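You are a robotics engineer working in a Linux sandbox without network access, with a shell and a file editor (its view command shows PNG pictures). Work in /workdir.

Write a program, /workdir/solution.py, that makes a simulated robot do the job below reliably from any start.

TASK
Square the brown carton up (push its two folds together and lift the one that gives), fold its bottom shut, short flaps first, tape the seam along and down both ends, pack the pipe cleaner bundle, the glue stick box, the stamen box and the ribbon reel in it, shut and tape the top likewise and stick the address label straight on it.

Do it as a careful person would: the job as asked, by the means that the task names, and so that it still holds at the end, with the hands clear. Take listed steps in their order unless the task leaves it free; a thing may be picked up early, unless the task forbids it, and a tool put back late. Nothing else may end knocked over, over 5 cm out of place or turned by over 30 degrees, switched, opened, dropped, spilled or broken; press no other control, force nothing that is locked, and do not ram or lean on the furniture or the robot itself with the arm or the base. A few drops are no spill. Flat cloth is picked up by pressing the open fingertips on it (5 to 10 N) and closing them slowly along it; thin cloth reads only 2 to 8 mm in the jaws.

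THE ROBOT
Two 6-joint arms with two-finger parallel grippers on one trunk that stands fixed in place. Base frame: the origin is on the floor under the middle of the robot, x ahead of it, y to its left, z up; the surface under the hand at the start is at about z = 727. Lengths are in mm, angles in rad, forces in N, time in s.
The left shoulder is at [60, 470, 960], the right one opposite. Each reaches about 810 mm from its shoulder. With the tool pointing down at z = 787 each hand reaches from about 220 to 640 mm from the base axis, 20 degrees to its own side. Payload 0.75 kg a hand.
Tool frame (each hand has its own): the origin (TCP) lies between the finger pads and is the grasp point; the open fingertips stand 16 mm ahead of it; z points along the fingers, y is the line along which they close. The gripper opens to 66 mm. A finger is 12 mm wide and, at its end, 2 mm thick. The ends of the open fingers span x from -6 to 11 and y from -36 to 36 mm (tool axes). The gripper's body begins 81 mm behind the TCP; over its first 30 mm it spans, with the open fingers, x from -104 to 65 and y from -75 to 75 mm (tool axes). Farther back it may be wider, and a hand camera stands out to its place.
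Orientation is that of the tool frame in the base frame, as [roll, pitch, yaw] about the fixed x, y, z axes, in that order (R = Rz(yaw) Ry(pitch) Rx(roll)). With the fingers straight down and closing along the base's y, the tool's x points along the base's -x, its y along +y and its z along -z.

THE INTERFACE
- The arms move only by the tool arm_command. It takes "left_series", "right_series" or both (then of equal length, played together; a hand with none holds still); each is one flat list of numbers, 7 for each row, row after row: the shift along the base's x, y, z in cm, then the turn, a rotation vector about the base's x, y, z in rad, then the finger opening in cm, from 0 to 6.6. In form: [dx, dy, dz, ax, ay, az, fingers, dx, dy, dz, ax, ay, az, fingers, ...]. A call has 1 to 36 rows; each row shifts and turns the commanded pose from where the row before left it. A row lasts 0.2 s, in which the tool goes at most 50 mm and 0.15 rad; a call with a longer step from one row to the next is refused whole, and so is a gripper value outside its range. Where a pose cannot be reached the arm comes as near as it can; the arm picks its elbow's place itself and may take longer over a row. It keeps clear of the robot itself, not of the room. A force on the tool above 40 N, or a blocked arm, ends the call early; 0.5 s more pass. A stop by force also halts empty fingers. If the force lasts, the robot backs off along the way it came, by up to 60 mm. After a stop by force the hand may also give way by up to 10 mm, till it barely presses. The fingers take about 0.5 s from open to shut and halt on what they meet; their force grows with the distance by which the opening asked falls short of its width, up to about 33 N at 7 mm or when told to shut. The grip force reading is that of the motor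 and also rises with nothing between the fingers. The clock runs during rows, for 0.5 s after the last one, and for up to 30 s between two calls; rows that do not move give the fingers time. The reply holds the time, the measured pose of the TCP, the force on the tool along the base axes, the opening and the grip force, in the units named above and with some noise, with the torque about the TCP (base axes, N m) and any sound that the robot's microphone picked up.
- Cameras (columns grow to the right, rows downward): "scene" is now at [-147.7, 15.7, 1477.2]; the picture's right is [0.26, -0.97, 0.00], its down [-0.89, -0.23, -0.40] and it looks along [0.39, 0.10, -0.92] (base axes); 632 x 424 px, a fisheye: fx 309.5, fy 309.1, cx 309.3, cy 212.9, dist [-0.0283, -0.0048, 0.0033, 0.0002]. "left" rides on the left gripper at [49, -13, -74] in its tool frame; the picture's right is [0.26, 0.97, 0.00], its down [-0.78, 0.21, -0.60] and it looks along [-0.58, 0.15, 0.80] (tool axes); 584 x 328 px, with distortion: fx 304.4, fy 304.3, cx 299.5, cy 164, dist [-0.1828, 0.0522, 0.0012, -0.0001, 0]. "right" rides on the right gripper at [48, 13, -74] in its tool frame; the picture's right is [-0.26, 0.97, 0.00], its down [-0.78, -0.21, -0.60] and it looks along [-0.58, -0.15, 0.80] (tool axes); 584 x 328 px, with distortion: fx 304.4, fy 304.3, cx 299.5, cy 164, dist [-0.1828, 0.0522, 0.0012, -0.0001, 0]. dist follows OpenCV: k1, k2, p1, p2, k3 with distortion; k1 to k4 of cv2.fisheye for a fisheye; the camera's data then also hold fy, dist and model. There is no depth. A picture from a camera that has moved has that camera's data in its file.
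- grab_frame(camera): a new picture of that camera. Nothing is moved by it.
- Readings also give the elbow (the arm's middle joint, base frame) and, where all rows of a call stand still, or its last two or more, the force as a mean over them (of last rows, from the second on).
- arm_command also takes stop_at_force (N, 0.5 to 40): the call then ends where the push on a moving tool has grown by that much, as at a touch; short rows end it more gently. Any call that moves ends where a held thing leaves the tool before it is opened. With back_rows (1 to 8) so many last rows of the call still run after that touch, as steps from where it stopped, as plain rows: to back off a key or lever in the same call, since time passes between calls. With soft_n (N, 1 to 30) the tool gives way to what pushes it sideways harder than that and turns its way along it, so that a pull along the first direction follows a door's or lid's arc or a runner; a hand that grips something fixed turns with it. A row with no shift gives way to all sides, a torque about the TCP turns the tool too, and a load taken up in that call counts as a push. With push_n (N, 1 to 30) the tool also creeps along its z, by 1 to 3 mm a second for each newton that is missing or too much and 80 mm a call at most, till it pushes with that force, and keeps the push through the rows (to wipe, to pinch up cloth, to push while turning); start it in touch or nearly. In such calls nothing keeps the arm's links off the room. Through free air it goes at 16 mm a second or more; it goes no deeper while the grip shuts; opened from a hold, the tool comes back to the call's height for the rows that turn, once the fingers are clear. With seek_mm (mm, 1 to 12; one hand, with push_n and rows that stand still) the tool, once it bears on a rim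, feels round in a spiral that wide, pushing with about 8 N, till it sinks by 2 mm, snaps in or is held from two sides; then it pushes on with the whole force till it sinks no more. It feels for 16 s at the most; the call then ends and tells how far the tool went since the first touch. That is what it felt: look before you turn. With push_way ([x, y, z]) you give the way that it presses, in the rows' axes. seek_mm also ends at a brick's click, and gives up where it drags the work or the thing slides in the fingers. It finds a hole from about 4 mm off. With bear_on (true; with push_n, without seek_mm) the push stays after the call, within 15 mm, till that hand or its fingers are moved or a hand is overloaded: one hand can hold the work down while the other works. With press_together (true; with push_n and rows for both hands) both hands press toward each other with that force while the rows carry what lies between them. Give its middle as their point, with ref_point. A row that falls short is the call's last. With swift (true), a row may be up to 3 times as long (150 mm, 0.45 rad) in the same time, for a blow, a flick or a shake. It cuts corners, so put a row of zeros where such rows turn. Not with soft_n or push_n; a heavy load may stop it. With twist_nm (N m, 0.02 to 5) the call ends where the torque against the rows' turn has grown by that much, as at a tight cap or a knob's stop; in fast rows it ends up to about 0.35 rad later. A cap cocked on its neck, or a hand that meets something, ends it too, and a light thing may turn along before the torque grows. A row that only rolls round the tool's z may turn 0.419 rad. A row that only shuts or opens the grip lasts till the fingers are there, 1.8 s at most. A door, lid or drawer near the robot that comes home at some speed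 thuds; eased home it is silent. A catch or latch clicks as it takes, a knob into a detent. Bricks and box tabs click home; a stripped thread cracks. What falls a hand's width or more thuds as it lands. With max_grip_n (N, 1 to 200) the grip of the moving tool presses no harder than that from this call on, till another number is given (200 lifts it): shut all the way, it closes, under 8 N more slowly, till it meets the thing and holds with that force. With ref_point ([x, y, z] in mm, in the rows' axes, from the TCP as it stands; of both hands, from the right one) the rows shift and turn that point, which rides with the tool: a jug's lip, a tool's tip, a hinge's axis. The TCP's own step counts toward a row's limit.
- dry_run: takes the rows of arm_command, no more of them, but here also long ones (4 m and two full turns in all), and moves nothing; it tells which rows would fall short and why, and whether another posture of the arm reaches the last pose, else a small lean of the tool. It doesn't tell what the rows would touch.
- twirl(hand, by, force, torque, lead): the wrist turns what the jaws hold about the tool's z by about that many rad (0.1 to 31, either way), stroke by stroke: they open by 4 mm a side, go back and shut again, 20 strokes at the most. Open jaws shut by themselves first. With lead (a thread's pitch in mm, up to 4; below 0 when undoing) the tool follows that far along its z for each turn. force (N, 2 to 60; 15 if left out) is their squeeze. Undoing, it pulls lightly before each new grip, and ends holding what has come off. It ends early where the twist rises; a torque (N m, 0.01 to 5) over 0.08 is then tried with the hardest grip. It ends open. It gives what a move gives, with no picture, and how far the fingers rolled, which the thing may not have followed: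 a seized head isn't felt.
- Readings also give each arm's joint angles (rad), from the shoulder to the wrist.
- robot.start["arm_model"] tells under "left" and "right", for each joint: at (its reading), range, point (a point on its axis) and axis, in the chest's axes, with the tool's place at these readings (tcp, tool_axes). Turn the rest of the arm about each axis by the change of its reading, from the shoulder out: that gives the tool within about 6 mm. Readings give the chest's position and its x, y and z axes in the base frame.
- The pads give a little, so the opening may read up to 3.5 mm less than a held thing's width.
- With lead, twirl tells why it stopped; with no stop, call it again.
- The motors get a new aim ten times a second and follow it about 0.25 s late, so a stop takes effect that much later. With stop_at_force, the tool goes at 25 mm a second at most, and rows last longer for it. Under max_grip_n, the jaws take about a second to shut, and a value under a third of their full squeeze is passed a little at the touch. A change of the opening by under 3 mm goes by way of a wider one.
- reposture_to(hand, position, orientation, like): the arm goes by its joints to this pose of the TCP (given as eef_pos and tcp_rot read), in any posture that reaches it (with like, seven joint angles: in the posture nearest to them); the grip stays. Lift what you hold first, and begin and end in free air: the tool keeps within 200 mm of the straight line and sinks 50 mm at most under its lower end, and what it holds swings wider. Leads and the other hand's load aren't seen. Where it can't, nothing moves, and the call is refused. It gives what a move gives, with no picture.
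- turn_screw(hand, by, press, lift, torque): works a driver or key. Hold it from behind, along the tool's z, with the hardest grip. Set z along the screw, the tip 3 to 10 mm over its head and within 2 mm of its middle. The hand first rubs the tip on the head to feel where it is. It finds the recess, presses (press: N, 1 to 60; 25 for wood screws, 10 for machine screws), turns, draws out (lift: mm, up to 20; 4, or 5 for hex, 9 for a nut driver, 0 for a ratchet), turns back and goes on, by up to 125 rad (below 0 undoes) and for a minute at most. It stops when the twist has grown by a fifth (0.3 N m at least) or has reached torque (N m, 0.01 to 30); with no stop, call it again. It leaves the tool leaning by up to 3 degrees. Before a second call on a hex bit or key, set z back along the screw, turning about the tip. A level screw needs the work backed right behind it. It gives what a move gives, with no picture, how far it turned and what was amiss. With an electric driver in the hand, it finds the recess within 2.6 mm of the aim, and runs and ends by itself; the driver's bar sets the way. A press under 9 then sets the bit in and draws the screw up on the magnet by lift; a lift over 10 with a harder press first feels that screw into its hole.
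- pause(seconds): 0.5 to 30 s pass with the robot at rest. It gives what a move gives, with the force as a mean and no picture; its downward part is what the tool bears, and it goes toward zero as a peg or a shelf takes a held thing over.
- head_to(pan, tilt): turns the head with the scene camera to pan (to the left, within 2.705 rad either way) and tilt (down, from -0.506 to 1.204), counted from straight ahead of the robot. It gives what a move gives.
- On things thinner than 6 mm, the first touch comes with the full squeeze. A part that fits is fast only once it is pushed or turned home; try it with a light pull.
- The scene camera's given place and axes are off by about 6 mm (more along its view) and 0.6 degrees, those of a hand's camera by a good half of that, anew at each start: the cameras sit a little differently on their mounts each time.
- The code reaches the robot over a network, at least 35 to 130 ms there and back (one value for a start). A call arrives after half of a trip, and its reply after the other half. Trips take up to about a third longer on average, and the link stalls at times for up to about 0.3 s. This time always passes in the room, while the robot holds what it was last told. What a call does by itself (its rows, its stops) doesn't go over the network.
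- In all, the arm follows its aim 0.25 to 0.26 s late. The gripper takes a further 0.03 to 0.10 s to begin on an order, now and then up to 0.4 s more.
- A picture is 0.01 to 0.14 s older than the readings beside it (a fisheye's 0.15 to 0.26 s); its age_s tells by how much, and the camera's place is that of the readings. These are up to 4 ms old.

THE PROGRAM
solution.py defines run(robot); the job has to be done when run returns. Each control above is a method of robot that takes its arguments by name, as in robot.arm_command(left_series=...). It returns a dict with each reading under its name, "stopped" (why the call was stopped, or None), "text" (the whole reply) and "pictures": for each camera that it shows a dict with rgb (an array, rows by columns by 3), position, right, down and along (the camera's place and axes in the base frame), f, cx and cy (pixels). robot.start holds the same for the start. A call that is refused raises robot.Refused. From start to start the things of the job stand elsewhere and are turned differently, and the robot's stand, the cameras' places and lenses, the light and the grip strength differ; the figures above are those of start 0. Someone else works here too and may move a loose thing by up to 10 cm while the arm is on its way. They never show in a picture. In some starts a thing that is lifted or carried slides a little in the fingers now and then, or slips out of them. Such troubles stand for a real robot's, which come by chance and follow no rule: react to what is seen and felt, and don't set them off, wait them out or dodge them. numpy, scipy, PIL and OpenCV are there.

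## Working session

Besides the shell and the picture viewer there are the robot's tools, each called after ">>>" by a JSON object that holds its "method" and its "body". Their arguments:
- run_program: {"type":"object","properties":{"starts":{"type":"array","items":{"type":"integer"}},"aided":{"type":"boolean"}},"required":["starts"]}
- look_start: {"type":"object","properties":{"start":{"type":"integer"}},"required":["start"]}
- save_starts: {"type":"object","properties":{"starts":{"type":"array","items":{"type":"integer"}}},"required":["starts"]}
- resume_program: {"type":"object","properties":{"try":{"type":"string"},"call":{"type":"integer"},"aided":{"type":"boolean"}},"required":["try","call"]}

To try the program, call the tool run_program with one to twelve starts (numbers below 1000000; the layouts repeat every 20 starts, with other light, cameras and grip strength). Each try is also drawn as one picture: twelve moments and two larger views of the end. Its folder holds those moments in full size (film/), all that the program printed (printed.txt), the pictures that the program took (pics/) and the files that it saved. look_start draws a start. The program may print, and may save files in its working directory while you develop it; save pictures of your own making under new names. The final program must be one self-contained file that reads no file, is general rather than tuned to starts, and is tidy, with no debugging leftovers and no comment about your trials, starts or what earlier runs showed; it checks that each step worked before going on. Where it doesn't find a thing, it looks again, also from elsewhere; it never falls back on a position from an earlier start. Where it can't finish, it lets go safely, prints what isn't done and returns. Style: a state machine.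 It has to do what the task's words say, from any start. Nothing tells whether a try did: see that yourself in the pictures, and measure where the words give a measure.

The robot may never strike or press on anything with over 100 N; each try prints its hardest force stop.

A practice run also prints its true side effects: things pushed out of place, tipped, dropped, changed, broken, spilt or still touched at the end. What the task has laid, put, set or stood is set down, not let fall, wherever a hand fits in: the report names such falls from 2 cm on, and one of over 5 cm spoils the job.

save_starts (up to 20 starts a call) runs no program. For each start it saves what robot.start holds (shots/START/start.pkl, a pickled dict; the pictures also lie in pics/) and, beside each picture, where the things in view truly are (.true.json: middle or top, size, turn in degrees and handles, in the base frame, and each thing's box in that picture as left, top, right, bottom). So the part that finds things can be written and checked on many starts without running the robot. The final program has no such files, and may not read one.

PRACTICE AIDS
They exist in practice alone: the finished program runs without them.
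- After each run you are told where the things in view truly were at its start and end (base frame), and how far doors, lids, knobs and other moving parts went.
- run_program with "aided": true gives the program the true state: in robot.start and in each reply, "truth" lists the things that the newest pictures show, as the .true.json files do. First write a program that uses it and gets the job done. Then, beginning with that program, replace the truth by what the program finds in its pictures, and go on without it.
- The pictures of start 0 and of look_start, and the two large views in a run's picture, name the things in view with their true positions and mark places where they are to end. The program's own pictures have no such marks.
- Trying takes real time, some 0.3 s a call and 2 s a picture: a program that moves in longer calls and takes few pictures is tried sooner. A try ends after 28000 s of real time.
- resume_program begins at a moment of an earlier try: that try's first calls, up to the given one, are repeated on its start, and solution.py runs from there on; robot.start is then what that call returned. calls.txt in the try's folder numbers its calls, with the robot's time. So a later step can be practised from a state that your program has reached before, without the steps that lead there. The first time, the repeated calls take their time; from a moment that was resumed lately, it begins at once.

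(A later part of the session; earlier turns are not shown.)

>>> {"method": "run_program", "body": {"starts": [0,1,2,3,4,5,7,8,9,12,13,16], "aided": true}}

```text
start 0: the program ran to its end; ended at 452 s after 190 calls; force stops 0; side effects: none; picture: runs/069_start0/film.png
truly, at the start (base frame, mm): pipe cleaner bundle middle [330.0, -2.0, 737.0], turned 11.0 degrees; brown carton inside top [340.0, -203.0, 805.0], turned -123.0 degrees; glue stick box middle [234.0, 61.0, 734.0], turned 0.0 degrees; stamen box middle [258.0, 133.0, 739.0], turned -83.0 degrees; ribbon reel middle [342.0, 101.0, 737.0], turned -41.0 degrees; address label middle [465.0, 23.0, 800.0], turned -96.0 degrees; brown carton left wall middle [394.0, -201.0, 735.0], turned to 2.0 degrees (shut 90.0, open 0.0); brown carton left top flap middle [465.0, -247.0, 735.0], turned to 0.0 degrees (shut 90.0, open 0.0); brown carton left bottom flap middle [322.0, -156.0, 735.0], turned to 0.0 degrees (shut 90.0, open 0.0); brown carton front top flap middle [452.0, -275.0, 729.0], turned to 0.0 degrees (shut 90.0, open 0.0); brown carton front bottom flap middle [303.0, -179.0, 729.0], turned to 0.0 degrees (shut 90.0, open 0.0); brown carton back wall middle [297.0, -353.0, 738.0], turned to 178.0 degrees (shut 90.0, open 0.0); brown carton back top flap middle [372.0, -401.0, 738.0], turned to 0.0 degrees (shut 90.0, open 0.0); brown carton back bottom flap middle [222.0, -305.0, 738.0], turned to 0.0 degrees (shut 90.0, open 0.0); label feeder middle [503.0, 19.0, 762.0], turned -96.0 degrees; carton leaflet middle [689.0, -287.0, 858.0], turned -92.0 degrees
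truly, at the end (base frame, mm): brown carton middle [300.0, -260.0, 853.0], turned -43.0 degrees; pipe cleaner bundle middle [330.0, -2.0, 737.0], turned 11.0 degrees; brown carton inside top [352.0, -203.0, 898.0], turned -43.0 degrees; glue stick box middle [234.0, 61.0, 734.0], turned 0.0 degrees; stamen box middle [258.0, 133.0, 739.0], turned -83.0 degrees; ribbon reel middle [342.0, 101.0, 737.0], turned -41.0 degrees; address label middle [465.0, 23.0, 800.0], turned -96.0 degrees; label feeder middle [503.0, 19.0, 762.0], turned -96.0 degrees; hamper tray middle [316.0, 340.0, 740.0], turned -90.0 degrees; brown carton right wall middle [433.0, -278.0, 853.0], turned to 87.4 degrees (shut 90.0, open 0.0); brown carton right bottom flap middle [406.0, -251.0, 901.0], turned to 88.7 degrees (shut 90.0, open 0.0); blue tape gun middle [306.0, -645.0, 752.0], turned 99.0 degrees; brown carton front bottom flap middle [320.0, -239.0, 929.0], turned to 49.0 degrees (shut 90.0, open 0.0); blue face cloth middle [539.0, 382.0, 740.0], its own corners [[597.0, 426.0, 726.0], [561.0, 480.0, 727.0], [500.0, 287.0, 726.0], [610.0, 339.0, 727.0]], 33% lying open; brown carton back bottom flap middle [390.0, -173.0, 929.0], turned to 48.6 degrees (shut 90.0, open 0.0); brown carton back wall middle [409.0, -152.0, 853.0], turned to 92.6 degrees (shut 90.0, open 0.0)
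truly, parts that move: brown carton left wall turns from 90 (shut) to 0 (open) degrees: 2 at the start, 2 to 135 on the way, 87.4 at the end; brown carton left top flap turns from 90 (shut) to 0 (open) degrees: 0 at the start, -0.3 to 0 on the way, -0.2 at the end; brown carton left bottom flap turns from 90 (shut) to 0 (open) degrees: 0 at the start, 0 to 130.1 on the way, 88.7 at the end; brown carton front top flap turns from 90 (shut) to 0 (open) degrees: 0 at the start, 0 to 1.2 on the way, 0.4 at the end; brown carton front bottom flap turns from 90 (shut) to 0 (open) degrees: 0 at the start, -1.5 to 90.3 on the way, 49 at the end; brown carton back wall turns from 90 (shut) to 0 (open) degrees: 178 at the start, 45 to 178 on the way, 92.6 at the end; brown carton back top flap turns from 90 (shut) to 0 (open) degrees: 0 at the start, 0 to 3.2 on the way, 0.3 at the end; brown carton back bottom flap turns from 90 (shut) to 0 (open) degrees: 0 at the start, -2.2 to 90 on the way, 48.6 at the end

start 1: the program ran to its end; ended at 715 s after 340 calls; force stops 0; side effects: none; picture: runs/069_start1/film.png
truly, at the start (base frame, mm): brown carton middle [507.0, -274.0, 729.0], turned -110.0 degrees; pipe cleaner bundle middle [333.0, -119.0, 739.0], turned 82.0 degrees; brown carton inside top [465.0, -259.0, 805.0], turned -110.0 degrees; glue stick box middle [422.0, 11.0, 734.0], turned -7.0 degrees; stamen box middle [305.0, 27.0, 739.0], turned -109.0 degrees; ribbon reel middle [455.0, -67.0, 737.0], turned -19.0 degrees; address label middle [559.0, 26.0, 800.0], turned -68.0 degrees; brown carton back bottom flap middle [373.0, -385.0, 738.0], turned to 0.0 degrees (shut 90.0, open 0.0); brown carton back wall middle [456.0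, -415.0, 738.0], turned to 178.0 degrees (shut 90.0, open 0.0); brown carton front bottom flap middle [423.0, -244.0, 729.0], turned to 0.0 degrees (shut 90.0, open 0.0); brown carton left bottom flap middle [437.0, -217.0, 735.0], turned to 0.0 degrees (shut 90.0, open 0.0); brown carton left wall middle [517.0, -246.0, 735.0], turned to 2.0 degrees (shut 90.0, open 0.0); brown carton back top flap middle [540.0, -445.0, 738.0], turned to 0.0 degrees (shut 90.0, open 0.0); brown carton front top flap middle [591.0, -304.0, 729.0], turned to 0.0 degrees (shut 90.0, open 0.0); brown carton left top flap middle [597.0, -274.0, 735.0], turned to 0.0 degrees (shut 90.0, open 0.0); label feeder middle [594.0, 40.0, 762.0], turned -68.0 degrees
truly, at the end (base frame, mm): brown carton middle [289.0, -239.0, 853.0], turned -41.0 degrees; pipe cleaner bundle middle [402.0, 83.0, 737.0], turned 1.0 degrees; brown carton inside top [339.0, -181.0, 898.0], turned -41.0 degrees; glue stick box middle [422.0, 11.0, 734.0], turned -7.0 degrees; stamen box middle [305.0, 27.0, 739.0], turned -109.0 degrees; ribbon reel middle [279.0, -28.0, 737.0], turned 38.0 degrees; address label middle [559.0, 26.0, 800.0], turned -68.0 degrees; brown carton front bottom flap middle [307.0, -217.0, 929.0], turned to 48.8 degrees (shut 90.0, open 0.0); brown carton right bottom flap middle [394.0, -227.0, 901.0], turned to 88.7 degrees (shut 90.0, open 0.0); brown carton right wall middle [422.0, -253.0, 853.0], turned to 87.4 degrees (shut 90.0, open 0.0); brown carton front top flap middle [289.0, -238.0, 765.0], turned to 0.6 degrees (shut 90.0, open 0.0); brown carton left bottom flap middle [288.0, -139.0, 901.0], turned to 88.7 degrees (shut 90.0, open 0.0); brown carton back bottom flap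 middle [375.0, -148.0, 929.0], turned to 48.7 degrees (shut 90.0, open 0.0); brown carton right top flap middle [422.0, -253.0, 769.0], turned to -0.0 degrees (shut 90.0, open 0.0); hamper tray middle [416.0, 290.0, 740.0], turned -90.0 degrees
truly, parts that move: brown carton back bottom flap turns from 90 (shut) to 0 (open) degrees: 0 at the start, -0.4 to 90.3 on the way, 48.7 at the end; brown carton back wall turns from 90 (shut) to 0 (open) degrees: 178 at the start, 45 to 178 on the way, 92.6 at the end; brown carton front bottom flap turns from 90 (shut) to 0 (open) degrees: 0 at the start, -0.1 to 90.3 on the way, 48.8 at the end; brown carton left bottom flap turns from 90 (shut) to 0 (open) degrees: 0 at the start, 0 to 129.7 on the way, 88.7 at the end; brown carton left wall turns from 90 (shut) to 0 (open) degrees: 2 at the start, 2 to 135 on the way, 87.4 at the end; brown carton back top flap turns from 90 (shut) to 0 (open) degrees: 0 at the start, -0.1 to 3 on the way, 0 at the end; brown carton front top flap turns from 90 (shut) to 0 (open) degrees: 0 at the start, 0 to 1 on the way, 0.6 at the end; brown carton left top flap turns from 90 (shut) to 0 (open) degrees: 0 at the start, 0 to 0 on the way, 0 at the end

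start 2: the program ran to its end; ended at 790 s after 352 calls; force stops 0; side effects: none; picture: runs/069_start2/film.png
truly, at the start (base frame, mm): brown carton middle [412.0, -217.0, 729.0], turned -116.0 degrees; pipe cleaner bundle middle [299.0, -30.0, 737.0], turned -2.0 degrees; brown carton inside top [372.0, -197.0, 805.0], turned -116.0 degrees; glue stick box middle [226.0, 39.0, 734.0], turned 4.0 degrees; stamen box middle [236.0, -129.0, 741.0], turned 90.0 degrees; ribbon reel middle [265.0, 121.0, 737.0], turned -143.0 degrees; address label middle [478.0, 71.0, 800.0], turned -79.0 degrees; brown carton back wall middle [346.0, -352.0, 738.0], turned to 178.0 degrees (shut 90.0, open 0.0); brown carton left wall middle [425.0, -190.0, 735.0], turned to 2.0 degrees (shut 90.0, open 0.0); brown carton front top flap middle [492.0, -256.0, 729.0], turned to 0.0 degrees (shut 90.0, open 0.0); brown carton back top flap middle [426.0, -391.0, 738.0], turned to 0.0 degrees (shut 90.0, open 0.0); brown carton left top flap middle [501.0, -227.0, 735.0], turned to 0.0 degrees (shut 90.0, open 0.0); brown carton front bottom flap middle [332.0, -178.0, 729.0], turned to 0.0 degrees (shut 90.0, open 0.0); brown carton left bottom flap middle [349.0, -153.0, 735.0], turned to 0.0 degrees (shut 90.0, open 0.0); brown carton back bottom flap middle [266.0, -312.0, 738.0], turned to 0.0 degrees (shut 90.0, open 0.0); label feeder middle [516.0, 78.0, 762.0], turned -79.0 degrees
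truly, at the end (base frame, mm): brown carton middle [306.0, -258.0, 853.0], turned -43.0 degrees; pipe cleaner bundle middle [359.0, 86.0, 737.0], turned 45.0 degrees; brown carton inside top [359.0, -202.0, 898.0], turned -43.0 degrees; glue stick box middle [218.0, 43.0, 734.0], turned 8.0 degrees; stamen box middle [295.0, -515.0, 739.0], turned -1.0 degrees; ribbon reel middle [265.0, 121.0, 737.0], turned -143.0 degrees; address label middle [478.0, 71.0, 800.0], turned -79.0 degrees; brown carton front bottom flap middle [326.0, -237.0, 929.0], turned to 49.1 degrees (shut 90.0, open 0.0); brown carton right bottom flap middle [412.0, -250.0, 901.0], turned to 88.7 degrees (shut 90.0, open 0.0); hamper tray middle [316.0, 340.0, 740.0], turned -90.0 degrees; brown carton front top flap middle [306.0, -258.0, 765.0], turned to 0.3 degrees (shut 90.0, open 0.0); brown carton left bottom flap middle [310.0, -159.0, 901.0], turned to 88.7 degrees (shut 90.0, open 0.0); brown carton back bottom flap middle [396.0, -172.0, 929.0], turned to 48.6 degrees (shut 90.0, open 0.0); brown carton right top flap middle [439.0, -278.0, 769.0], turned to 0.0 degrees (shut 90.0, open 0.0); brown carton left wall middle [283.0, -131.0, 853.0], turned to 87.4 degrees (shut 90.0, open 0.0)
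truly, parts that move: brown carton back wall turns from 90 (shut) to 0 (open) degrees: 178 at the start, 45 to 178 on the way, 92.6 at the end; brown carton left wall turns from 90 (shut) to 0 (open) degrees: 2 at the start, 2 to 135 on the way, 87.4 at the end; brown carton front top flap turns from 90 (shut) to 0 (open) degrees: 0 at the start, 0 to 0.7 on the way, 0.3 at the end; brown carton back top flap turns from 90 (shut) to 0 (open) degrees: 0 at the start, 0 to 4.5 on the way, 0.7 at the end; brown carton left top flap turns from 90 (shut) to 0 (open) degrees: 0 at the start, 0 to 0 on the way, 0 at the end; brown carton front bottom flap turns from 90 (shut) to 0 (open) degrees: 0 at the start, 0 to 90.2 on the way, 49.1 at the end; brown carton left bottom flap turns from 90 (shut) to 0 (open) degrees: 0 at the start, 0 to 130 on the way, 88.7 at the end; brown carton back bottom flap turns from 90 (shut) to 0 (open) degrees: 0 at the start, -2.3 to 89.8 on the way, 48.6 at the end

start 3: the program ran to its end; ended at 509 s after 220 calls; force stops 0; side effects: none; picture: runs/069_start3/film.png
truly, at the start (base frame, mm): brown carton middle [453.0, -197.0, 729.0], turned -94.0 degrees; pipe cleaner bundle middle [411.0, 34.0, 737.0], turned -2.0 degrees; brown carton inside top [408.0, -194.0, 805.0], turned -94.0 degrees; glue stick box middle [355.0, 89.0, 734.0], turned 0.0 degrees; stamen box middle [351.0, 151.0, 739.0], turned -8.0 degrees; ribbon reel middle [456.0, 103.0, 737.0], turned 170.0 degrees; address label middle [557.0, 93.0, 800.0], turned -92.0 degrees; brown carton left bottom flap middle [370.0, -161.0, 735.0], turned to 0.0 degrees (shut 90.0, open 0.0); brown carton front bottom flap middle [364.0,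 -191.0, 729.0], turned to 0.0 degrees (shut 90.0, open 0.0); brown carton left wall middle [454.0, -167.0, 735.0], turned to 2.0 degrees (shut 90.0, open 0.0); brown carton back bottom flap middle [355.0, -341.0, 738.0], turned to 0.0 degrees (shut 90.0, open 0.0); brown carton back wall middle [443.0, -346.0, 738.0], turned to 178.0 degrees (shut 90.0, open 0.0); brown carton left top flap middle [539.0, -172.0, 735.0], turned to 0.0 degrees (shut 90.0, open 0.0); brown carton front top flap middle [541.0, -202.0, 729.0], turned to 0.0 degrees (shut 90.0, open 0.0); brown carton back top flap middle [532.0, -352.0, 738.0], turned to 0.0 degrees (shut 90.0, open 0.0); label feeder middle [595.0, 92.0, 762.0], turned -92.0 degrees
truly, at the end (base frame, mm): brown carton middle [301.0, -258.0, 853.0], turned -43.0 degrees; pipe cleaner bundle middle [411.0, 34.0, 737.0], turned -2.0 degrees; brown carton inside top [354.0, -202.0, 898.0], turned -43.0 degrees; glue stick box middle [355.0, 89.0, 734.0], turned 0.0 degrees; stamen box middle [351.0, 151.0, 739.0], turned -8.0 degrees; ribbon reel middle [456.0, 103.0, 737.0], turned 170.0 degrees; address label middle [557.0, 93.0, 800.0], turned -92.0 degrees; blue tape gun middle [519.0, -559.0, 754.0], turned 3.0 degrees; brown carton right wall middle [434.0, -277.0, 853.0], turned to 87.4 degrees (shut 90.0, open 0.0); label feeder middle [595.0, 92.0, 762.0], turned -92.0 degrees; brown carton right bottom flap middle [407.0, -250.0, 901.0], turned to 88.7 degrees (shut 90.0, open 0.0); hamper tray middle [416.0, 390.0, 740.0], turned -90.0 degrees; brown carton front bottom flap middle [321.0, -237.0, 929.0], turned to 49.2 degrees (shut 90.0, open 0.0); brown carton back bottom flap middle [391.0, -171.0,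 929.0], turned to 48.4 degrees (shut 90.0, open 0.0); brown carton back wall middle [411.0, -150.0, 853.0], turned to 92.6 degrees (shut 90.0, open 0.0); brown carton left wall middle [278.0, -132.0, 853.0], turned to 87.4 degrees (shut 90.0, open 0.0)
truly, parts that move: brown carton left bottom flap turns from 90 (shut) to 0 (open) degrees: 0 at the start, 0 to 129.7 on the way, 88.7 at the end; brown carton front bottom flap turns from 90 (shut) to 0 (open) degrees: 0 at the start, 0 to 90.2 on the way, 49.2 at the end; brown carton left wall turns from 90 (shut) to 0 (open) degrees: 2 at the start, 2 to 135 on the way, 87.4 at the end; brown carton back bottom flap turns from 90 (shut) to 0 (open) degrees: 0 at the start, -2.6 to 89.7 on the way, 48.4 at the end; brown carton back wall turns from 90 (shut) to 0 (open) degrees: 178 at the start, 45 to 178 on the way, 92.6 at the end; brown carton left top flap turns from 90 (shut) to 0 (open) degrees: 0 at the start, 0 to 0 on the way, 0 at the end; brown carton front top flap turns from 90 (shut) to 0 (open) degrees: 0 at the start, 0 to 0.7 on the way, 0 at the end; brown carton back top flap turns from 90 (shut) to 0 (open) degrees: 0 at the start, -0.2 to 4.8 on the way, 0.7 at the end

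start 4: the program ran to its end; ended at 618 s after 260 calls; force stops 0; side effects: none; picture: runs/069_start4/film.png
truly, at the start (base frame, mm): brown carton middle [430.0, -104.0, 729.0], turned -73.0 degrees; pipe cleaner bundle middle [432.0, 141.0, 737.0], turned 11.0 degrees; brown carton inside top [387.0, -117.0, 805.0], turned -73.0 degrees; glue stick box middle [475.0, 232.0, 734.0], turned 160.0 degrees; stamen box middle [318.0, 282.0, 739.0], turned 150.0 degrees; ribbon reel middle [311.0, 202.0, 737.0], turned 91.0 degrees; address label middle [590.0, 221.0, 800.0], turned -87.0 degrees; brown carton left bottom flap middle [339.0, -100.0, 735.0], turned to 0.0 degrees (shut 90.0, open 0.0); brown carton front bottom flap middle [345.0, -130.0, 729.0], turned to 0.0 degrees (shut 90.0, open 0.0); brown carton left wall middle [421.0, -75.0, 735.0], turned to 2.0 degrees (shut 90.0, open 0.0); brown carton back bottom flap middle [389.0, -273.0, 738.0], turned to 0.0 degrees (shut 90.0, open 0.0); label feeder middle [628.0, 223.0, 762.0], turned -87.0 degrees; brown carton left top flap middle [502.0, -50.0, 735.0], turned to 0.0 degrees (shut 90.0, open 0.0); brown carton back wall middle [474.0, -247.0, 738.0], turned to 178.0 degrees (shut 90.0, open 0.0); brown carton front top flap middle [514.0, -77.0, 729.0], turned to 0.0 degrees (shut 90.0, open 0.0); hamper tray middle [416.0, 490.0, 740.0], turned -90.0 degrees
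truly, at the end (base frame, mm): brown carton middle [304.0, -209.0, 853.0], turned -46.0 degrees; pipe cleaner bundle middle [432.0, 141.0, 737.0], turned 11.0 degrees; glue stick box middle [475.0, 232.0, 734.0], turned 160.0 degrees; stamen box middle [318.0, 282.0, 739.0], turned 150.0 degrees; ribbon reel middle [311.0, 202.0, 737.0], turned 91.0 degrees; address label middle [590.0, 221.0, 800.0], turned -87.0 degrees; brown carton back bottom flap middle [394.0, -122.0, 930.0], turned to 48.2 degrees (shut 90.0, open 0.0); brown carton left bottom flap middle [311.0, -107.0, 902.0], turned to 86.8 degrees (shut 90.0, open 0.0); brown carton left wall middle [285.0, -79.0, 853.0], turned to 89.9 degrees (shut 90.0, open 0.0); brown carton back wall middle [414.0, -103.0, 853.0], turned to 90.1 degrees (shut 90.0, open 0.0); blue tape gun middle [580.0, -401.0, 752.0], turned 146.0 degrees; label feeder middle [628.0, 223.0, 762.0], turned -87.0 degrees; brown carton right wall middle [434.0, -233.0, 853.0], turned to 89.9 degrees (shut 90.0, open 0.0); brown carton right bottom flap middle [407.0, -205.0, 902.0], turned to 86.8 degrees (shut 90.0, open 0.0); brown carton left top flap middle [285.0, -79.0, 769.0], turned to 0.0 degrees (shut 90.0, open 0.0); brown carton back top flap middle [414.0, -103.0, 765.0], turned to 0.5 degrees (shut 90.0, open 0.0)
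truly, parts that move: brown carton left bottom flap turns from 90 (shut) to 0 (open) degrees: 0 at the start, 0 to 129.6 on the way, 86.8 at the end; brown carton front bottom flap turns from 90 (shut) to 0 (open) degrees: 0 at the start, -0.1 to 90.3 on the way, 48.3 at the end; brown carton left wall turns from 90 (shut) to 0 (open) degrees: 2 at the start, 2 to 135 on the way, 89.9 at the end; brown carton back bottom flap turns from 90 (shut) to 0 (open) degrees: 0 at the start, -2.4 to 90.3 on the way, 48.2 at the end; brown carton left top flap turns from 90 (shut) to 0 (open) degrees: 0 at the start, 0 to 0 on the way, 0 at the end; brown carton back wall turns from 90 (shut) to 0 (open) degrees: 178 at the start, 45 to 178 on the way, 90.1 at the end; brown carton front top flap turns from 90 (shut) to 0 (open) degrees: 0 at the start, -0.6 to 1.3 on the way, 0.4 at the end; brown carton back top flap turns from 90 (shut) to 0 (open) degrees: 0 at the start, 0 to 2.9 on the way, 0.5 at the end

start 5: the program ran to its end; ended at 653 s after 286 calls; force stops 0; side effects: none; picture: runs/069_start5/film.png
truly, at the start (base frame, mm): pipe cleaner bundle middle [311.0, -17.0, 737.0], turned 3.0 degrees; brown carton inside top [433.0, -229.0, 805.0], turned -96.0 degrees; glue stick box middle [344.0, 49.0, 734.0], turned 3.0 degrees; stamen box middle [272.0, 124.0, 739.0], turned 80.0 degrees; ribbon reel middle [424.0, 126.0, 737.0], turned 148.0 degrees; address label middle [553.0, 54.0, 800.0], turned -88.0 degrees; brown carton left bottom flap middle [396.0, -195.0, 735.0], turned to 0.0 degrees (shut 90.0, open 0.0); brown carton front bottom flap middle [389.0, -224.0, 729.0], turned to 0.0 degrees (shut 90.0, open 0.0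); brown carton left wall middle [480.0, -204.0, 735.0], turned to 2.0 degrees (shut 90.0, open 0.0); brown carton back bottom flap middle [372.0, -373.0, 738.0], turned to 0.0 degrees (shut 90.0, open 0.0); brown carton back wall middle [461.0, -383.0, 738.0], turned to 178.0 degrees (shut 90.0, open 0.0); brown carton left top flap middle [565.0, -213.0, 735.0], turned to 0.0 degrees (shut 90.0, open 0.0); brown carton front top flap middle [565.0, -243.0, 729.0], turned to 0.0 degrees (shut 90.0, open 0.0); brown carton back top flap middle [549.0, -392.0, 738.0], turned to 0.0 degrees (shut 90.0, open 0.0); label feeder middle [591.0, 55.0, 762.0], turned -88.0 degrees; hamper tray middle [366.0, 340.0, 740.0], turned -90.0 degrees
truly, at the end (base frame, mm): brown carton middle [302.0, -255.0, 853.0], turned -43.0 degrees; pipe cleaner bundle middle [311.0, -17.0, 737.0], turned 3.0 degrees; glue stick box middle [344.0, 49.0, 734.0], turned 3.0 degrees; stamen box middle [272.0, 124.0, 739.0], turned 80.0 degrees; ribbon reel middle [424.0, 126.0, 737.0], turned 148.0 degrees; address label middle [553.0, 54.0, 800.0], turned -88.0 degrees; blue tape gun middle [443.0, -627.0, 752.0], turned 3.0 degrees; hamper tray middle [366.0, 340.0, 740.0], turned -90.0 degrees; brown carton right wall middle [435.0, -274.0, 853.0], turned to 87.4 degrees (shut 90.0, open 0.0); brown carton right bottom flap middle [408.0, -247.0, 901.0], turned to 88.7 degrees (shut 90.0, open 0.0); label feeder middle [591.0, 55.0, 762.0], turned -88.0 degrees; brown carton front bottom flap middle [322.0, -234.0, 929.0], turned to 48.9 degrees (shut 90.0, open 0.0); brown carton back bottom flap middle [392.0, -168.0, 929.0], turned to 48.7 degrees (shut 90.0, open 0.0); brown carton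 left wall middle [279.0, -128.0, 853.0], turned to 87.4 degrees (shut 90.0, open 0.0); brown carton back wall middle [412.0, -148.0, 853.0], turned to 92.6 degrees (shut 90.0, open 0.0); brown carton left bottom flap middle [306.0, -155.0, 901.0], turned to 88.7 degrees (shut 90.0, open 0.0)
truly, parts that move: brown carton left bottom flap turns from 90 (shut) to 0 (open) degrees: 0 at the start, 0 to 129.5 on the way, 88.7 at the end; brown carton front bottom flap turns from 90 (shut) to 0 (open) degrees: 0 at the start, 0 to 90.3 on the way, 48.9 at the end; brown carton left wall turns from 90 (shut) to 0 (open) degrees: 2 at the start, 2 to 135 on the way, 87.4 at the end; brown carton back bottom flap turns from 90 (shut) to 0 (open) degrees: 0 at the start, -1 to 89.9 on the way, 48.7 at the end; brown carton back wall turns from 90 (shut) to 0 (open) degrees: 178 at the start, 45 to 178 on the way, 92.6 at the end; brown carton left top flap turns from 90 (shut) to 0 (open) degrees: 0 at the start, 0 to 0 on the way, 0 at the end; brown carton front top flap turns from 90 (shut) to 0 (open) degrees: 0 at the start, 0 to 1.2 on the way, 0.9 at the end; brown carton back top flap turns from 90 (shut) to 0 (open) degrees: 0 at the start, 0 to 2.8 on the way, 0.6 at the end

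start 7: the program ran to its end; ended at 640 s after 335 calls; force stops 0; side effects: post gun on the floor; picture: runs/069_start7/film.png
truly, at the start (base frame, mm): brown carton middle [388.0, -304.0, 729.0], turned -78.0 degrees; pipe cleaner bundle middle [313.0, -68.0, 737.0], turned -3.0 degrees; brown carton inside top [345.0, -313.0, 805.0], turned -78.0 degrees; glue stick box middle [304.0, -11.0, 734.0], turned -1.0 degrees; stamen box middle [291.0, 66.0, 739.0], turned -165.0 degrees; ribbon reel middle [386.0, 75.0, 737.0], turned 41.0 degrees; address label middle [513.0, -22.0, 800.0], turned -87.0 degrees; brown carton back wall middle [418.0, -451.0, 738.0], turned to 178.0 degrees (shut 90.0, open 0.0); label feeder middle [551.0, -20.0, 762.0], turned -87.0 degrees; brown carton back bottom flap middle [331.0, -469.0, 738.0], turned to 0.0 degrees (shut 90.0, open 0.0); brown carton back top flap middle [505.0, -433.0, 738.0], turned to 0.0 degrees (shut 90.0, open 0.0); brown carton left wall middle [382.0, -275.0, 735.0], turned to 2.0 degrees (shut 90.0, open 0.0); brown carton front bottom flap middle [301.0, -322.0, 729.0], turned to 0.0 degrees (shut 90.0, open 0.0); brown carton left bottom flap middle [299.0, -292.0, 735.0], turned to 0.0 degrees (shut 90.0, open 0.0); brown carton front top flap middle [475.0, -286.0, 729.0], turned to 0.0 degrees (shut 90.0, open 0.0); brown carton left top flap middle [466.0, -258.0, 735.0], turned to 0.0 degrees (shut 90.0, open 0.0)
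truly, at the end (base frame, mm): brown carton middle [306.0, -261.0, 853.0], turned -44.0 degrees; pipe cleaner bundle middle [510.0, 89.0, 737.0], turned 0.0 degrees; glue stick box middle [304.0, -11.0, 734.0], turned -1.0 degrees; stamen box middle [291.0, 66.0, 739.0], turned -165.0 degrees; ribbon reel middle [386.0, 75.0, 737.0], turned 41.0 degrees; address label middle [513.0, -22.0, 800.0], turned -87.0 degrees; brown carton front bottom flap middle [326.0, -240.0, 929.0], turned to 48.7 degrees (shut 90.0, open 0.0); brown carton right bottom flap middle [411.0, -254.0, 902.0], turned to 88.0 degrees (shut 90.0, open 0.0); brown carton front top flap middle [306.0, -260.0, 765.0], turned to 0.2 degrees (shut 90.0, open 0.0); brown carton left bottom flap middle [311.0, -159.0, 902.0], turned to 88.0 degrees (shut 90.0, open 0.0); brown carton back bottom flap middle [396.0, -173.0, 929.0], turned to 48.5 degrees (shut 90.0, open 0.0); hamper tray middle [366.0, 290.0, 740.0], turned -90.0 degrees; brown carton right top flap middle [438.0, -281.0, 769.0], turned to 0.0 degrees (shut 90.0, open 0.0); brown carton left wall middle [284.0, -132.0, 853.0], turned to 88.6 degrees (shut 90.0, open 0.0)
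truly, parts that move: brown carton back wall turns from 90 (shut) to 0 (open) degrees: 178 at the start, 45 to 178 on the way, 91.4 at the end; brown carton back bottom flap turns from 90 (shut) to 0 (open) degrees: 0 at the start, -1.4 to 90.3 on the way, 48.5 at the end; brown carton back top flap turns from 90 (shut) to 0 (open) degrees: 0 at the start, -0.1 to 4.5 on the way, 0.3 at the end; brown carton left wall turns from 90 (shut) to 0 (open) degrees: 2 at the start, 2 to 135 on the way, 88.6 at the end; brown carton front bottom flap turns from 90 (shut) to 0 (open) degrees: 0 at the start, -0.3 to 90.3 on the way, 48.7 at the end; brown carton left bottom flap turns from 90 (shut) to 0 (open) degrees: 0 at the start, 0 to 130 on the way, 88 at the end; brown carton front top flap turns from 90 (shut) to 0 (open) degrees: 0 at the start, 0 to 1.3 on the way, 0.2 at the end; brown carton left top flap turns from 90 (shut) to 0 (open) degrees: 0 at the start, 0 to 0 on the way, 0 at the end

start 8: the program ran to its end; ended at 651 s after 301 calls; force stops 4, the hardest at 40 N; side effects: none; picture: runs/069_start8/film.png
truly, at the start (base frame, mm): brown carton middle [428.0, -108.0, 729.0], turned -66.0 degrees; pipe cleaner bundle middle [423.0, 69.0, 737.0], turned -170.0 degrees; brown carton inside top [387.0, -126.0, 805.0], turned -66.0 degrees; glue stick box middle [407.0, 143.0, 734.0], turned -10.0 degrees; stamen box middle [332.0, 241.0, 739.0], turned 152.0 degrees; ribbon reel middle [498.0, 227.0, 737.0], turned -73.0 degrees; address label middle [583.0, 149.0, 800.0], turned -75.0 degrees; brown carton front bottom flap middle [347.0, -145.0, 729.0], turned to 0.0 degrees (shut 90.0, open 0.0); brown carton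 left bottom flap middle [338.0, -116.0, 735.0], turned to 0.0 degrees (shut 90.0, open 0.0); brown carton back bottom flap middle [409.0, -281.0, 738.0], turned to 0.0 degrees (shut 90.0, open 0.0); brown carton left wall middle [415.0, -81.0, 735.0], turned to 2.0 degrees (shut 90.0, open 0.0); brown carton back wall middle [490.0, -245.0, 738.0], turned to 178.0 degrees (shut 90.0, open 0.0); brown carton left top flap middle [493.0, -46.0, 735.0], turned to 0.0 degrees (shut 90.0, open 0.0); brown carton front top flap middle [509.0, -71.0, 729.0], turned to 0.0 degrees (shut 90.0, open 0.0); brown carton back top flap middle [571.0, -208.0, 738.0], turned to 0.0 degrees (shut 90.0, open 0.0); label feeder middle [619.0, 158.0, 762.0], turned -75.0 degrees
truly, at the end (base frame, mm): brown carton middle [305.0, -212.0, 853.0], turned -43.0 degrees; pipe cleaner bundle middle [424.0, 68.0, 737.0], turned -170.0 degrees; glue stick box middle [407.0, 143.0, 734.0], turned -10.0 degrees; stamen box middle [332.0, 241.0, 739.0], turned 152.0 degrees; ribbon reel middle [498.0, 227.0, 737.0], turned -73.0 degrees; address label middle [583.0, 149.0, 800.0], turned -75.0 degrees; brown carton front bottom flap middle [324.0, -191.0, 929.0], turned to 48.9 degrees (shut 90.0, open 0.0); hamper tray middle [416.0, 440.0, 740.0], turned -90.0 degrees; brown carton right bottom flap middle [411.0, -203.0, 901.0], turned to 88.7 degrees (shut 90.0, open 0.0); brown carton front top flap middle [305.0, -212.0, 765.0], turned to 0.8 degrees (shut 90.0, open 0.0); blue tape gun middle [576.0, -627.0, 774.0], turned 111.0 degrees
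truly, parts that move: brown carton front bottom flap turns from 90 (shut) to 0 (open) degrees: 0 at the start, 0 to 90.3 on the way, 48.9 at the end; brown carton left bottom flap turns from 90 (shut) to 0 (open) degrees: 0 at the start, 0 to 129.6 on the way, 88.7 at the end; brown carton back bottom flap turns from 90 (shut) to 0 (open) degrees: 0 at the start, -0.9 to 90.3 on the way, 48.8 at the end; brown carton left wall turns from 90 (shut) to 0 (open) degrees: 2 at the start, 2 to 135 on the way, 87.4 at the end; brown carton back wall turns from 90 (shut) to 0 (open) degrees: 178 at the start, 45 to 178 on the way, 92.6 at the end; brown carton left top flap turns from 90 (shut) to 0 (open) degrees: 0 at the start, 0 to 0 on the way, 0 at the end; brown carton front top flap turns from 90 (shut) to 0 (open) degrees: 0 at the start, 0 to 1.1 on the way, 0.8 at the end; brown carton back top flap turns from 90 (shut) to 0 (open) degrees: 0 at the start, 0 to 3.4 on the way, 0.2 at the end

start 9: the program ran to its end; ended at 446 s after 187 calls; force stops 0; side effects: none; picture: runs/069_start9/film.png
truly, at the start (base frame, mm): brown carton middle [333.0, -205.0, 729.0], turned -90.0 degrees; pipe cleaner bundle middle [343.0, -56.0, 739.0], turned -169.0 degrees; brown carton inside top [288.0, -205.0, 805.0], turned -90.0 degrees; glue stick box middle [298.0, 42.0, 734.0], turned -136.0 degrees; stamen box middle [233.0, 132.0, 739.0], turned -86.0 degrees; ribbon reel middle [333.0, 132.0, 737.0], turned -90.0 degrees; address label middle [456.0, 45.0, 800.0], turned -90.0 degrees; brown carton back top flap middle [422.0, -355.0, 738.0], turned to 0.0 degrees (shut 90.0, open 0.0); label feeder middle [494.0, 45.0, 762.0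], turned -90.0 degrees; brown carton back wall middle [333.0, -355.0, 738.0], turned to 178.0 degrees (shut 90.0, open 0.0); brown carton front top flap middle [422.0, -205.0, 729.0], turned to 0.0 degrees (shut 90.0, open 0.0); brown carton left top flap middle [418.0, -175.0, 735.0], turned to 0.0 degrees (shut 90.0, open 0.0); brown carton left wall middle [333.0, -175.0, 735.0], turned to 2.0 degrees (shut 90.0, open 0.0); brown carton back bottom flap middle [244.0, -355.0, 738.0], turned to 0.0 degrees (shut 90.0, open 0.0); brown carton left bottom flap middle [248.0, -175.0, 735.0], turned to 0.0 degrees (shut 90.0, open 0.0); carton leaflet middle [727.0, -300.0, 858.0], turned -90.0 degrees
truly, at the end (base frame, mm): brown carton middle [298.0, -255.0, 853.0], turned -47.0 degrees; pipe cleaner bundle middle [532.0, 158.0, 737.0], turned 180.0 degrees; glue stick box middle [298.0, 42.0, 734.0], turned -136.0 degrees; stamen box middle [233.0, 132.0, 739.0], turned -86.0 degrees; ribbon reel middle [333.0, 132.0, 737.0], turned -90.0 degrees; address label middle [456.0, 45.0, 800.0], turned -90.0 degrees; label feeder middle [494.0, 45.0, 762.0], turned -90.0 degrees; blue tape gun middle [357.0, -472.0, 754.0], turned 54.0 degrees; brown carton right wall middle [428.0, -280.0, 853.0], turned to 89.9 degrees (shut 90.0, open 0.0); hamper tray middle [316.0, 340.0, 740.0], turned -90.0 degrees; brown carton right bottom flap middle [401.0, -252.0, 902.0], turned to 86.8 degrees (shut 90.0, open 0.0); brown carton left wall middle [281.0, -124.0, 853.0], turned to 89.9 degrees (shut 90.0, open 0.0); brown carton left bottom flap middle [307.0, -152.0, 902.0], turned to 86.8 degrees (shut 90.0, open 0.0); brown carton front bottom flap middle [319.0, -235.0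, 930.0], turned to 48.3 degrees (shut 90.0, open 0.0); brown carton back bottom flap middle [390.0, -169.0, 930.0], turned to 48.3 degrees (shut 90.0, open 0.0); blue face cloth middle [539.0, 382.0, 740.0], its own corners [[597.0, 426.0, 726.0], [561.0, 480.0, 727.0], [500.0, 287.0, 726.0], [610.0, 339.0, 727.0]], 33% lying open
truly, parts that move: brown carton back top flap turns from 90 (shut) to 0 (open) degrees: 0 at the start, 0 to 3 on the way, 0.5 at the end; brown carton back wall turns from 90 (shut) to 0 (open) degrees: 178 at the start, 45 to 178 on the way, 90.1 at the end; brown carton front top flap turns from 90 (shut) to 0 (open) degrees: 0 at the start, 0 to 1.1 on the way, 0.6 at the end; brown carton left top flap turns from 90 (shut) to 0 (open) degrees: 0 at the start, 0 to 0 on the way, 0 at the end; brown carton left wall turns from 90 (shut) to 0 (open) degrees: 2 at the start, 2 to 135 on the way, 89.9 at the end; brown carton back bottom flap turns from 90 (shut) to 0 (open) degrees: 0 at the start, -4.1 to 90.2 on the way, 48.3 at the end; brown carton left bottom flap turns from 90 (shut) to 0 (open) degrees: 0 at the start, 0 to 130.1 on the way, 86.8 at the end; brown carton front bottom flap turns from 90 (shut) to 0 (open) degrees: 0 at the start, -0.2 to 90.3 on the way, 48.3 at the end

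start 12: the program ran to its end; ended at 358 s after 146 calls; force stops 0; side effects: none; picture: runs/069_start12/film.png
truly, at the start (base frame, mm): brown carton middle [373.0, -198.0, 729.0], turned -91.0 degrees; pipe cleaner bundle middle [393.0, -8.0, 739.0], turned -36.0 degrees; brown carton inside top [329.0, -198.0, 805.0], turned -91.0 degrees; glue stick box middle [321.0, 139.0, 734.0], turned -9.0 degrees; stamen box middle [427.0, 111.0, 739.0], turned -167.0 degrees; ribbon reel middle [577.0, 37.0, 737.0], turned 5.0 degrees; address label middle [518.0, 145.0, 800.0], turned -93.0 degrees; brown carton back top flap middle [461.0, -349.0, 738.0], turned to 0.0 degrees (shut 90.0, open 0.0); brown carton back wall middle [372.0, -348.0, 738.0], turned to 178.0 degrees (shut 90.0, open 0.0); brown carton front top flap middle [462.0, -199.0, 729.0], turned to 0.0 degrees (shut 90.0, open 0.0); brown carton left top flap middle [459.0, -169.0, 735.0], turned to 0.0 degrees (shut 90.0, open 0.0); brown carton left wall middle [374.0, -168.0, 735.0], turned to 2.0 degrees (shut 90.0, open 0.0); brown carton back bottom flap middle [283.0, -347.0, 738.0], turned to 0.0 degrees (shut 90.0, open 0.0); blue tape gun middle [520.0, -559.0, 754.0], turned 13.0 degrees; label feeder middle [556.0, 143.0, 762.0], turned -93.0 degrees; brown carton front bottom flap middle [285.0, -197.0, 729.0], turned to 0.0 degrees (shut 90.0, open 0.0)
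truly, at the end (base frame, mm): brown carton middle [294.0, -259.0, 853.0], turned -43.0 degrees; pipe cleaner bundle middle [393.0, -8.0, 739.0], turned -36.0 degrees; brown carton inside top [346.0, -203.0, 898.0], turned -43.0 degrees; glue stick box middle [321.0, 139.0, 734.0], turned -9.0 degrees; stamen box middle [427.0, 111.0, 739.0], turned -167.0 degrees; ribbon reel middle [531.0, 7.0, 737.0], turned 27.0 degrees; address label middle [518.0, 145.0, 800.0], turned -93.0 degrees; label feeder middle [556.0, 143.0, 762.0], turned -93.0 degrees; blue tape gun middle [589.0, -443.0, 754.0], turned 156.0 degrees; brown carton right wall middle [427.0, -278.0, 853.0], turned to 87.4 degrees (shut 90.0, open 0.0); brown carton right bottom flap middle [400.0, -251.0, 901.0], turned to 88.7 degrees (shut 90.0, open 0.0); hamper tray middle [416.0, 390.0, 740.0], turned -90.0 degrees; brown carton back bottom flap middle [384.0, -172.0, 929.0], turned to 48.6 degrees (shut 90.0, open 0.0); brown carton front bottom flap middle [313.0, -238.0, 929.0], turned to 48.8 degrees (shut 90.0, open 0.0); brown carton back wall middle [403.0, -151.0, 853.0], turned to 92.6 degrees (shut 90.0, open 0.0); brown carton left wall middle [270.0, -132.0, 853.0], turned to 87.4 degrees (shut 90.0, open 0.0)
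truly, parts that move: brown carton back top flap turns from 90 (shut) to 0 (open) degrees: 0 at the start, 0 to 3.5 on the way, 0.8 at the end; brown carton back wall turns from 90 (shut) to 0 (open) degrees: 178 at the start, 45 to 178 on the way, 92.6 at the end; brown carton front top flap turns from 90 (shut) to 0 (open) degrees: 0 at the start, 0 to 1 on the way, 0.5 at the end; brown carton left top flap turns from 90 (shut) to 0 (open) degrees: 0 at the start, 0 to 0 on the way, 0 at the end; brown carton left wall turns from 90 (shut) to 0 (open) degrees: 2 at the start, 2 to 135 on the way, 87.4 at the end; brown carton back bottom flap turns from 90 (shut) to 0 (open) degrees: 0 at the start, -1.1 to 90.1 on the way, 48.6 at the end; brown carton front bottom flap turns from 90 (shut) to 0 (open) degrees: 0 at the start, -0.2 to 90.3 on the way, 48.8 at the end; brown carton left bottom flap turns from 90 (shut) to 0 (open) degrees: 0 at the start, 0 to 129.9 on the way, 88.7 at the end

start 13: the program ran to its end; ended at 701 s after 333 calls; force stops 0; side effects: none; picture: runs/069_start13/film.png
truly, at the start (base frame, mm): pipe cleaner bundle middle [369.0, -24.0, 737.0], turned 1.0 degrees; brown carton inside top [460.0, -201.0, 805.0], turned -95.0 degrees; glue stick box middle [402.0, 51.0, 734.0], turned -4.0 degrees; stamen box middle [321.0, 143.0, 739.0], turned -81.0 degrees; ribbon reel middle [500.0, 61.0, 737.0], turned -168.0 degrees; address label middle [610.0, 63.0, 800.0], turned -116.0 degrees; brown carton back bottom flap middle [403.0, -347.0, 738.0], turned to 0.0 degrees (shut 90.0, open 0.0); brown carton back wall middle [492.0, -354.0, 738.0], turned to 178.0 degrees (shut 90.0, open 0.0); brown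 carton front bottom flap middle [416.0, -198.0, 729.0], turned to 0.0 degrees (shut 90.0, open 0.0); brown carton left bottom flap middle [423.0, -168.0, 735.0], turned to 0.0 degrees (shut 90.0, open 0.0); brown carton left wall middle [507.0, -175.0, 735.0], turned to 2.0 degrees (shut 90.0, open 0.0); brown carton back top flap middle [581.0, -362.0, 738.0], turned to 0.0 degrees (shut 90.0, open 0.0); hamper tray middle [416.0, 340.0, 740.0], turned -90.0 degrees; brown carton front top flap middle [593.0, -213.0, 729.0], turned to 0.0 degrees (shut 90.0, open 0.0); brown carton left top flap middle [592.0, -182.0, 735.0], turned to 0.0 degrees (shut 90.0, open 0.0); label feeder middle [645.0, 46.0, 762.0], turned -116.0 degrees
truly, at the end (base frame, mm): brown carton middle [300.0, -256.0, 853.0], turned -43.0 degrees; pipe cleaner bundle middle [440.0, 132.0, 737.0], turned 0.0 degrees; brown carton inside top [352.0, -200.0, 898.0], turned -43.0 degrees; glue stick box middle [402.0, 51.0, 734.0], turned -4.0 degrees; stamen box middle [321.0, 143.0, 739.0], turned -81.0 degrees; ribbon reel middle [500.0, 61.0, 737.0], turned -168.0 degrees; address label middle [610.0, 63.0, 800.0], turned -116.0 degrees; brown carton front bottom flap middle [320.0, -235.0, 929.0], turned to 49.0 degrees (shut 90.0, open 0.0); brown carton right bottom flap middle [406.0, -248.0, 901.0], turned to 88.7 degrees (shut 90.0, open 0.0); brown carton front top flap middle [300.0, -256.0, 765.0], turned to 0.5 degrees (shut 90.0, open 0.0); brown carton left bottom flap middle [304.0, -156.0, 901.0], turned to 88.7 degrees (shut 90.0, open 0.0); brown carton back bottom flap middle [390.0, -169.0, 929.0], turned to 48.9 degrees (shut 90.0, open 0.0); hamper tray middle [416.0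, 340.0, 740.0], turned -90.0 degrees; brown carton right top flap middle [433.0, -275.0, 769.0], turned to -0.0 degrees (shut 90.0, open 0.0); brown carton left wall middle [277.0, -129.0, 853.0], turned to 87.4 degrees (shut 90.0, open 0.0)
truly, parts that move: brown carton back bottom flap turns from 90 (shut) to 0 (open) degrees: 0 at the start, -0.8 to 90.3 on the way, 48.9 at the end; brown carton back wall turns from 90 (shut) to 0 (open) degrees: 178 at the start, 45 to 178 on the way, 92.6 at the end; brown carton front bottom flap turns from 90 (shut) to 0 (open) degrees: 0 at the start, -1.7 to 90.3 on the way, 49 at the end; brown carton left bottom flap turns from 90 (shut) to 0 (open) degrees: 0 at the start, 0 to 129.9 on the way, 88.7 at the end; brown carton left wall turns from 90 (shut) to 0 (open) degrees: 2 at the start, 2 to 135 on the way, 87.4 at the end; brown carton back top flap turns from 90 (shut) to 0 (open) degrees: 0 at the start, -0.3 to 4.1 on the way, 0.8 at the end; brown carton front top flap turns from 90 (shut) to 0 (open) degrees: 0 at the start, 0 to 1 on the way, 0.5 at the end; brown carton left top flap turns from 90 (shut) to 0 (open) degrees: 0 at the start, 0 to 0 on the way, 0 at the end

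start 16: the program ran to its end; ended at 405 s after 175 calls; force stops 0; side effects: none; picture: runs/069_start16/film.png
truly, at the start (base frame, mm): brown carton middle [433.0, -105.0, 729.0], turned -90.0 degrees; pipe cleaner bundle middle [383.0, 82.0, 737.0], turned 0.0 degrees; brown carton inside top [388.0, -105.0, 805.0], turned -90.0 degrees; glue stick box middle [363.0, 155.0, 734.0], turned -2.0 degrees; stamen box middle [376.0, 247.0, 739.0], turned -163.0 degrees; ribbon reel middle [488.0, 140.0, 737.0], turned 92.0 degrees; address label middle [556.0, 145.0, 800.0], turned -90.0 degrees; brown carton front bottom flap middle [344.0, -105.0, 729.0], turned to 0.0 degrees (shut 90.0, open 0.0); brown carton back bottom flap middle [344.0, -255.0, 738.0], turned to 0.0 degrees (shut 90.0, open 0.0); brown carton left bottom flap middle [348.0, -75.0, 735.0], turned to 0.0 degrees (shut 90.0, open 0.0); brown carton back wall middle [433.0, -255.0, 738.0], turned to 178.0 degrees (shut 90.0, open 0.0); brown carton left wall middle [433.0, -75.0, 735.0], turned to 2.0 degrees (shut 90.0, open 0.0); brown carton front top flap middle [522.0, -105.0, 729.0], turned to 0.0 degrees (shut 90.0, open 0.0); brown carton back top flap middle [522.0, -255.0, 738.0], turned to 0.0 degrees (shut 90.0, open 0.0); brown carton left top flap middle [518.0, -75.0, 735.0], turned to 0.0 degrees (shut 90.0, open 0.0); label feeder middle [594.0, 145.0, 762.0], turned -90.0 degrees
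truly, at the end (base frame, mm): brown carton middle [301.0, -207.0, 853.0], turned -44.0 degrees; pipe cleaner bundle middle [383.0, 82.0, 737.0], turned 0.0 degrees; glue stick box middle [363.0, 155.0, 734.0], turned -2.0 degrees; stamen box middle [376.0, 247.0, 739.0], turned -163.0 degrees; ribbon reel middle [488.0, 140.0, 737.0], turned 92.0 degrees; address label middle [556.0, 145.0, 800.0], turned -90.0 degrees; brown carton back bottom flap middle [391.0, -119.0, 930.0], turned to 47.3 degrees (shut 90.0, open 0.0); brown carton left bottom flap middle [306.0, -105.0, 902.0], turned to 87.9 degrees (shut 90.0, open 0.0); brown carton left wall middle [279.0, -78.0, 853.0], turned to 88.6 degrees (shut 90.0, open 0.0); brown carton back wall middle [411.0, -98.0, 853.0], turned to 91.4 degrees (shut 90.0, open 0.0); label feeder middle [594.0, 145.0, 762.0], turned -90.0 degrees; blue tape gun middle [622.0, -385.0, 754.0], turned 148.0 degrees; brown carton right wall middle [433.0, -227.0, 853.0], turned to 88.6 degrees (shut 90.0, open 0.0); brown carton left top flap middle [279.0, -78.0, 769.0], turned to 0.0 degrees (shut 90.0, open 0.0); hamper tray middle [416.0, 440.0, 740.0], turned -90.0 degrees; brown carton back top flap middle [410.0, -98.0, 765.0], turned to 0.3 degrees (shut 90.0, open 0.0)
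truly, parts that move: brown carton front bottom flap turns from 90 (shut) to 0 (open) degrees: 0 at the start, 0 to 90.3 on the way, 48.6 at the end; brown carton back bottom flap turns from 90 (shut) to 0 (open) degrees: 0 at the start, -11 to 88.5 on the way, 47.3 at the end; brown carton left bottom flap turns from 90 (shut) to 0 (open) degrees: 0 at the start, 0 to 129.9 on the way, 87.9 at the end; brown carton back wall turns from 90 (shut) to 0 (open) degrees: 178 at the start, 45 to 178 on the way, 91.4 at the end; brown carton left wall turns from 90 (shut) to 0 (open) degrees: 2 at the start, 2 to 135 on the way, 88.6 at the end; brown carton front top flap turns from 90 (shut) to 0 (open) degrees: 0 at the start, -1 to 1.2 on the way, 0.2 at the end; brown carton back top flap turns from 90 (shut) to 0 (open) degrees: 0 at the start, 0 to 4 on the way, 0.3 at the end; brown carton left top flap turns from 90 (shut) to 0 (open) degrees: 0 at the start, 0 to 0 on the way, 0 at the end
```

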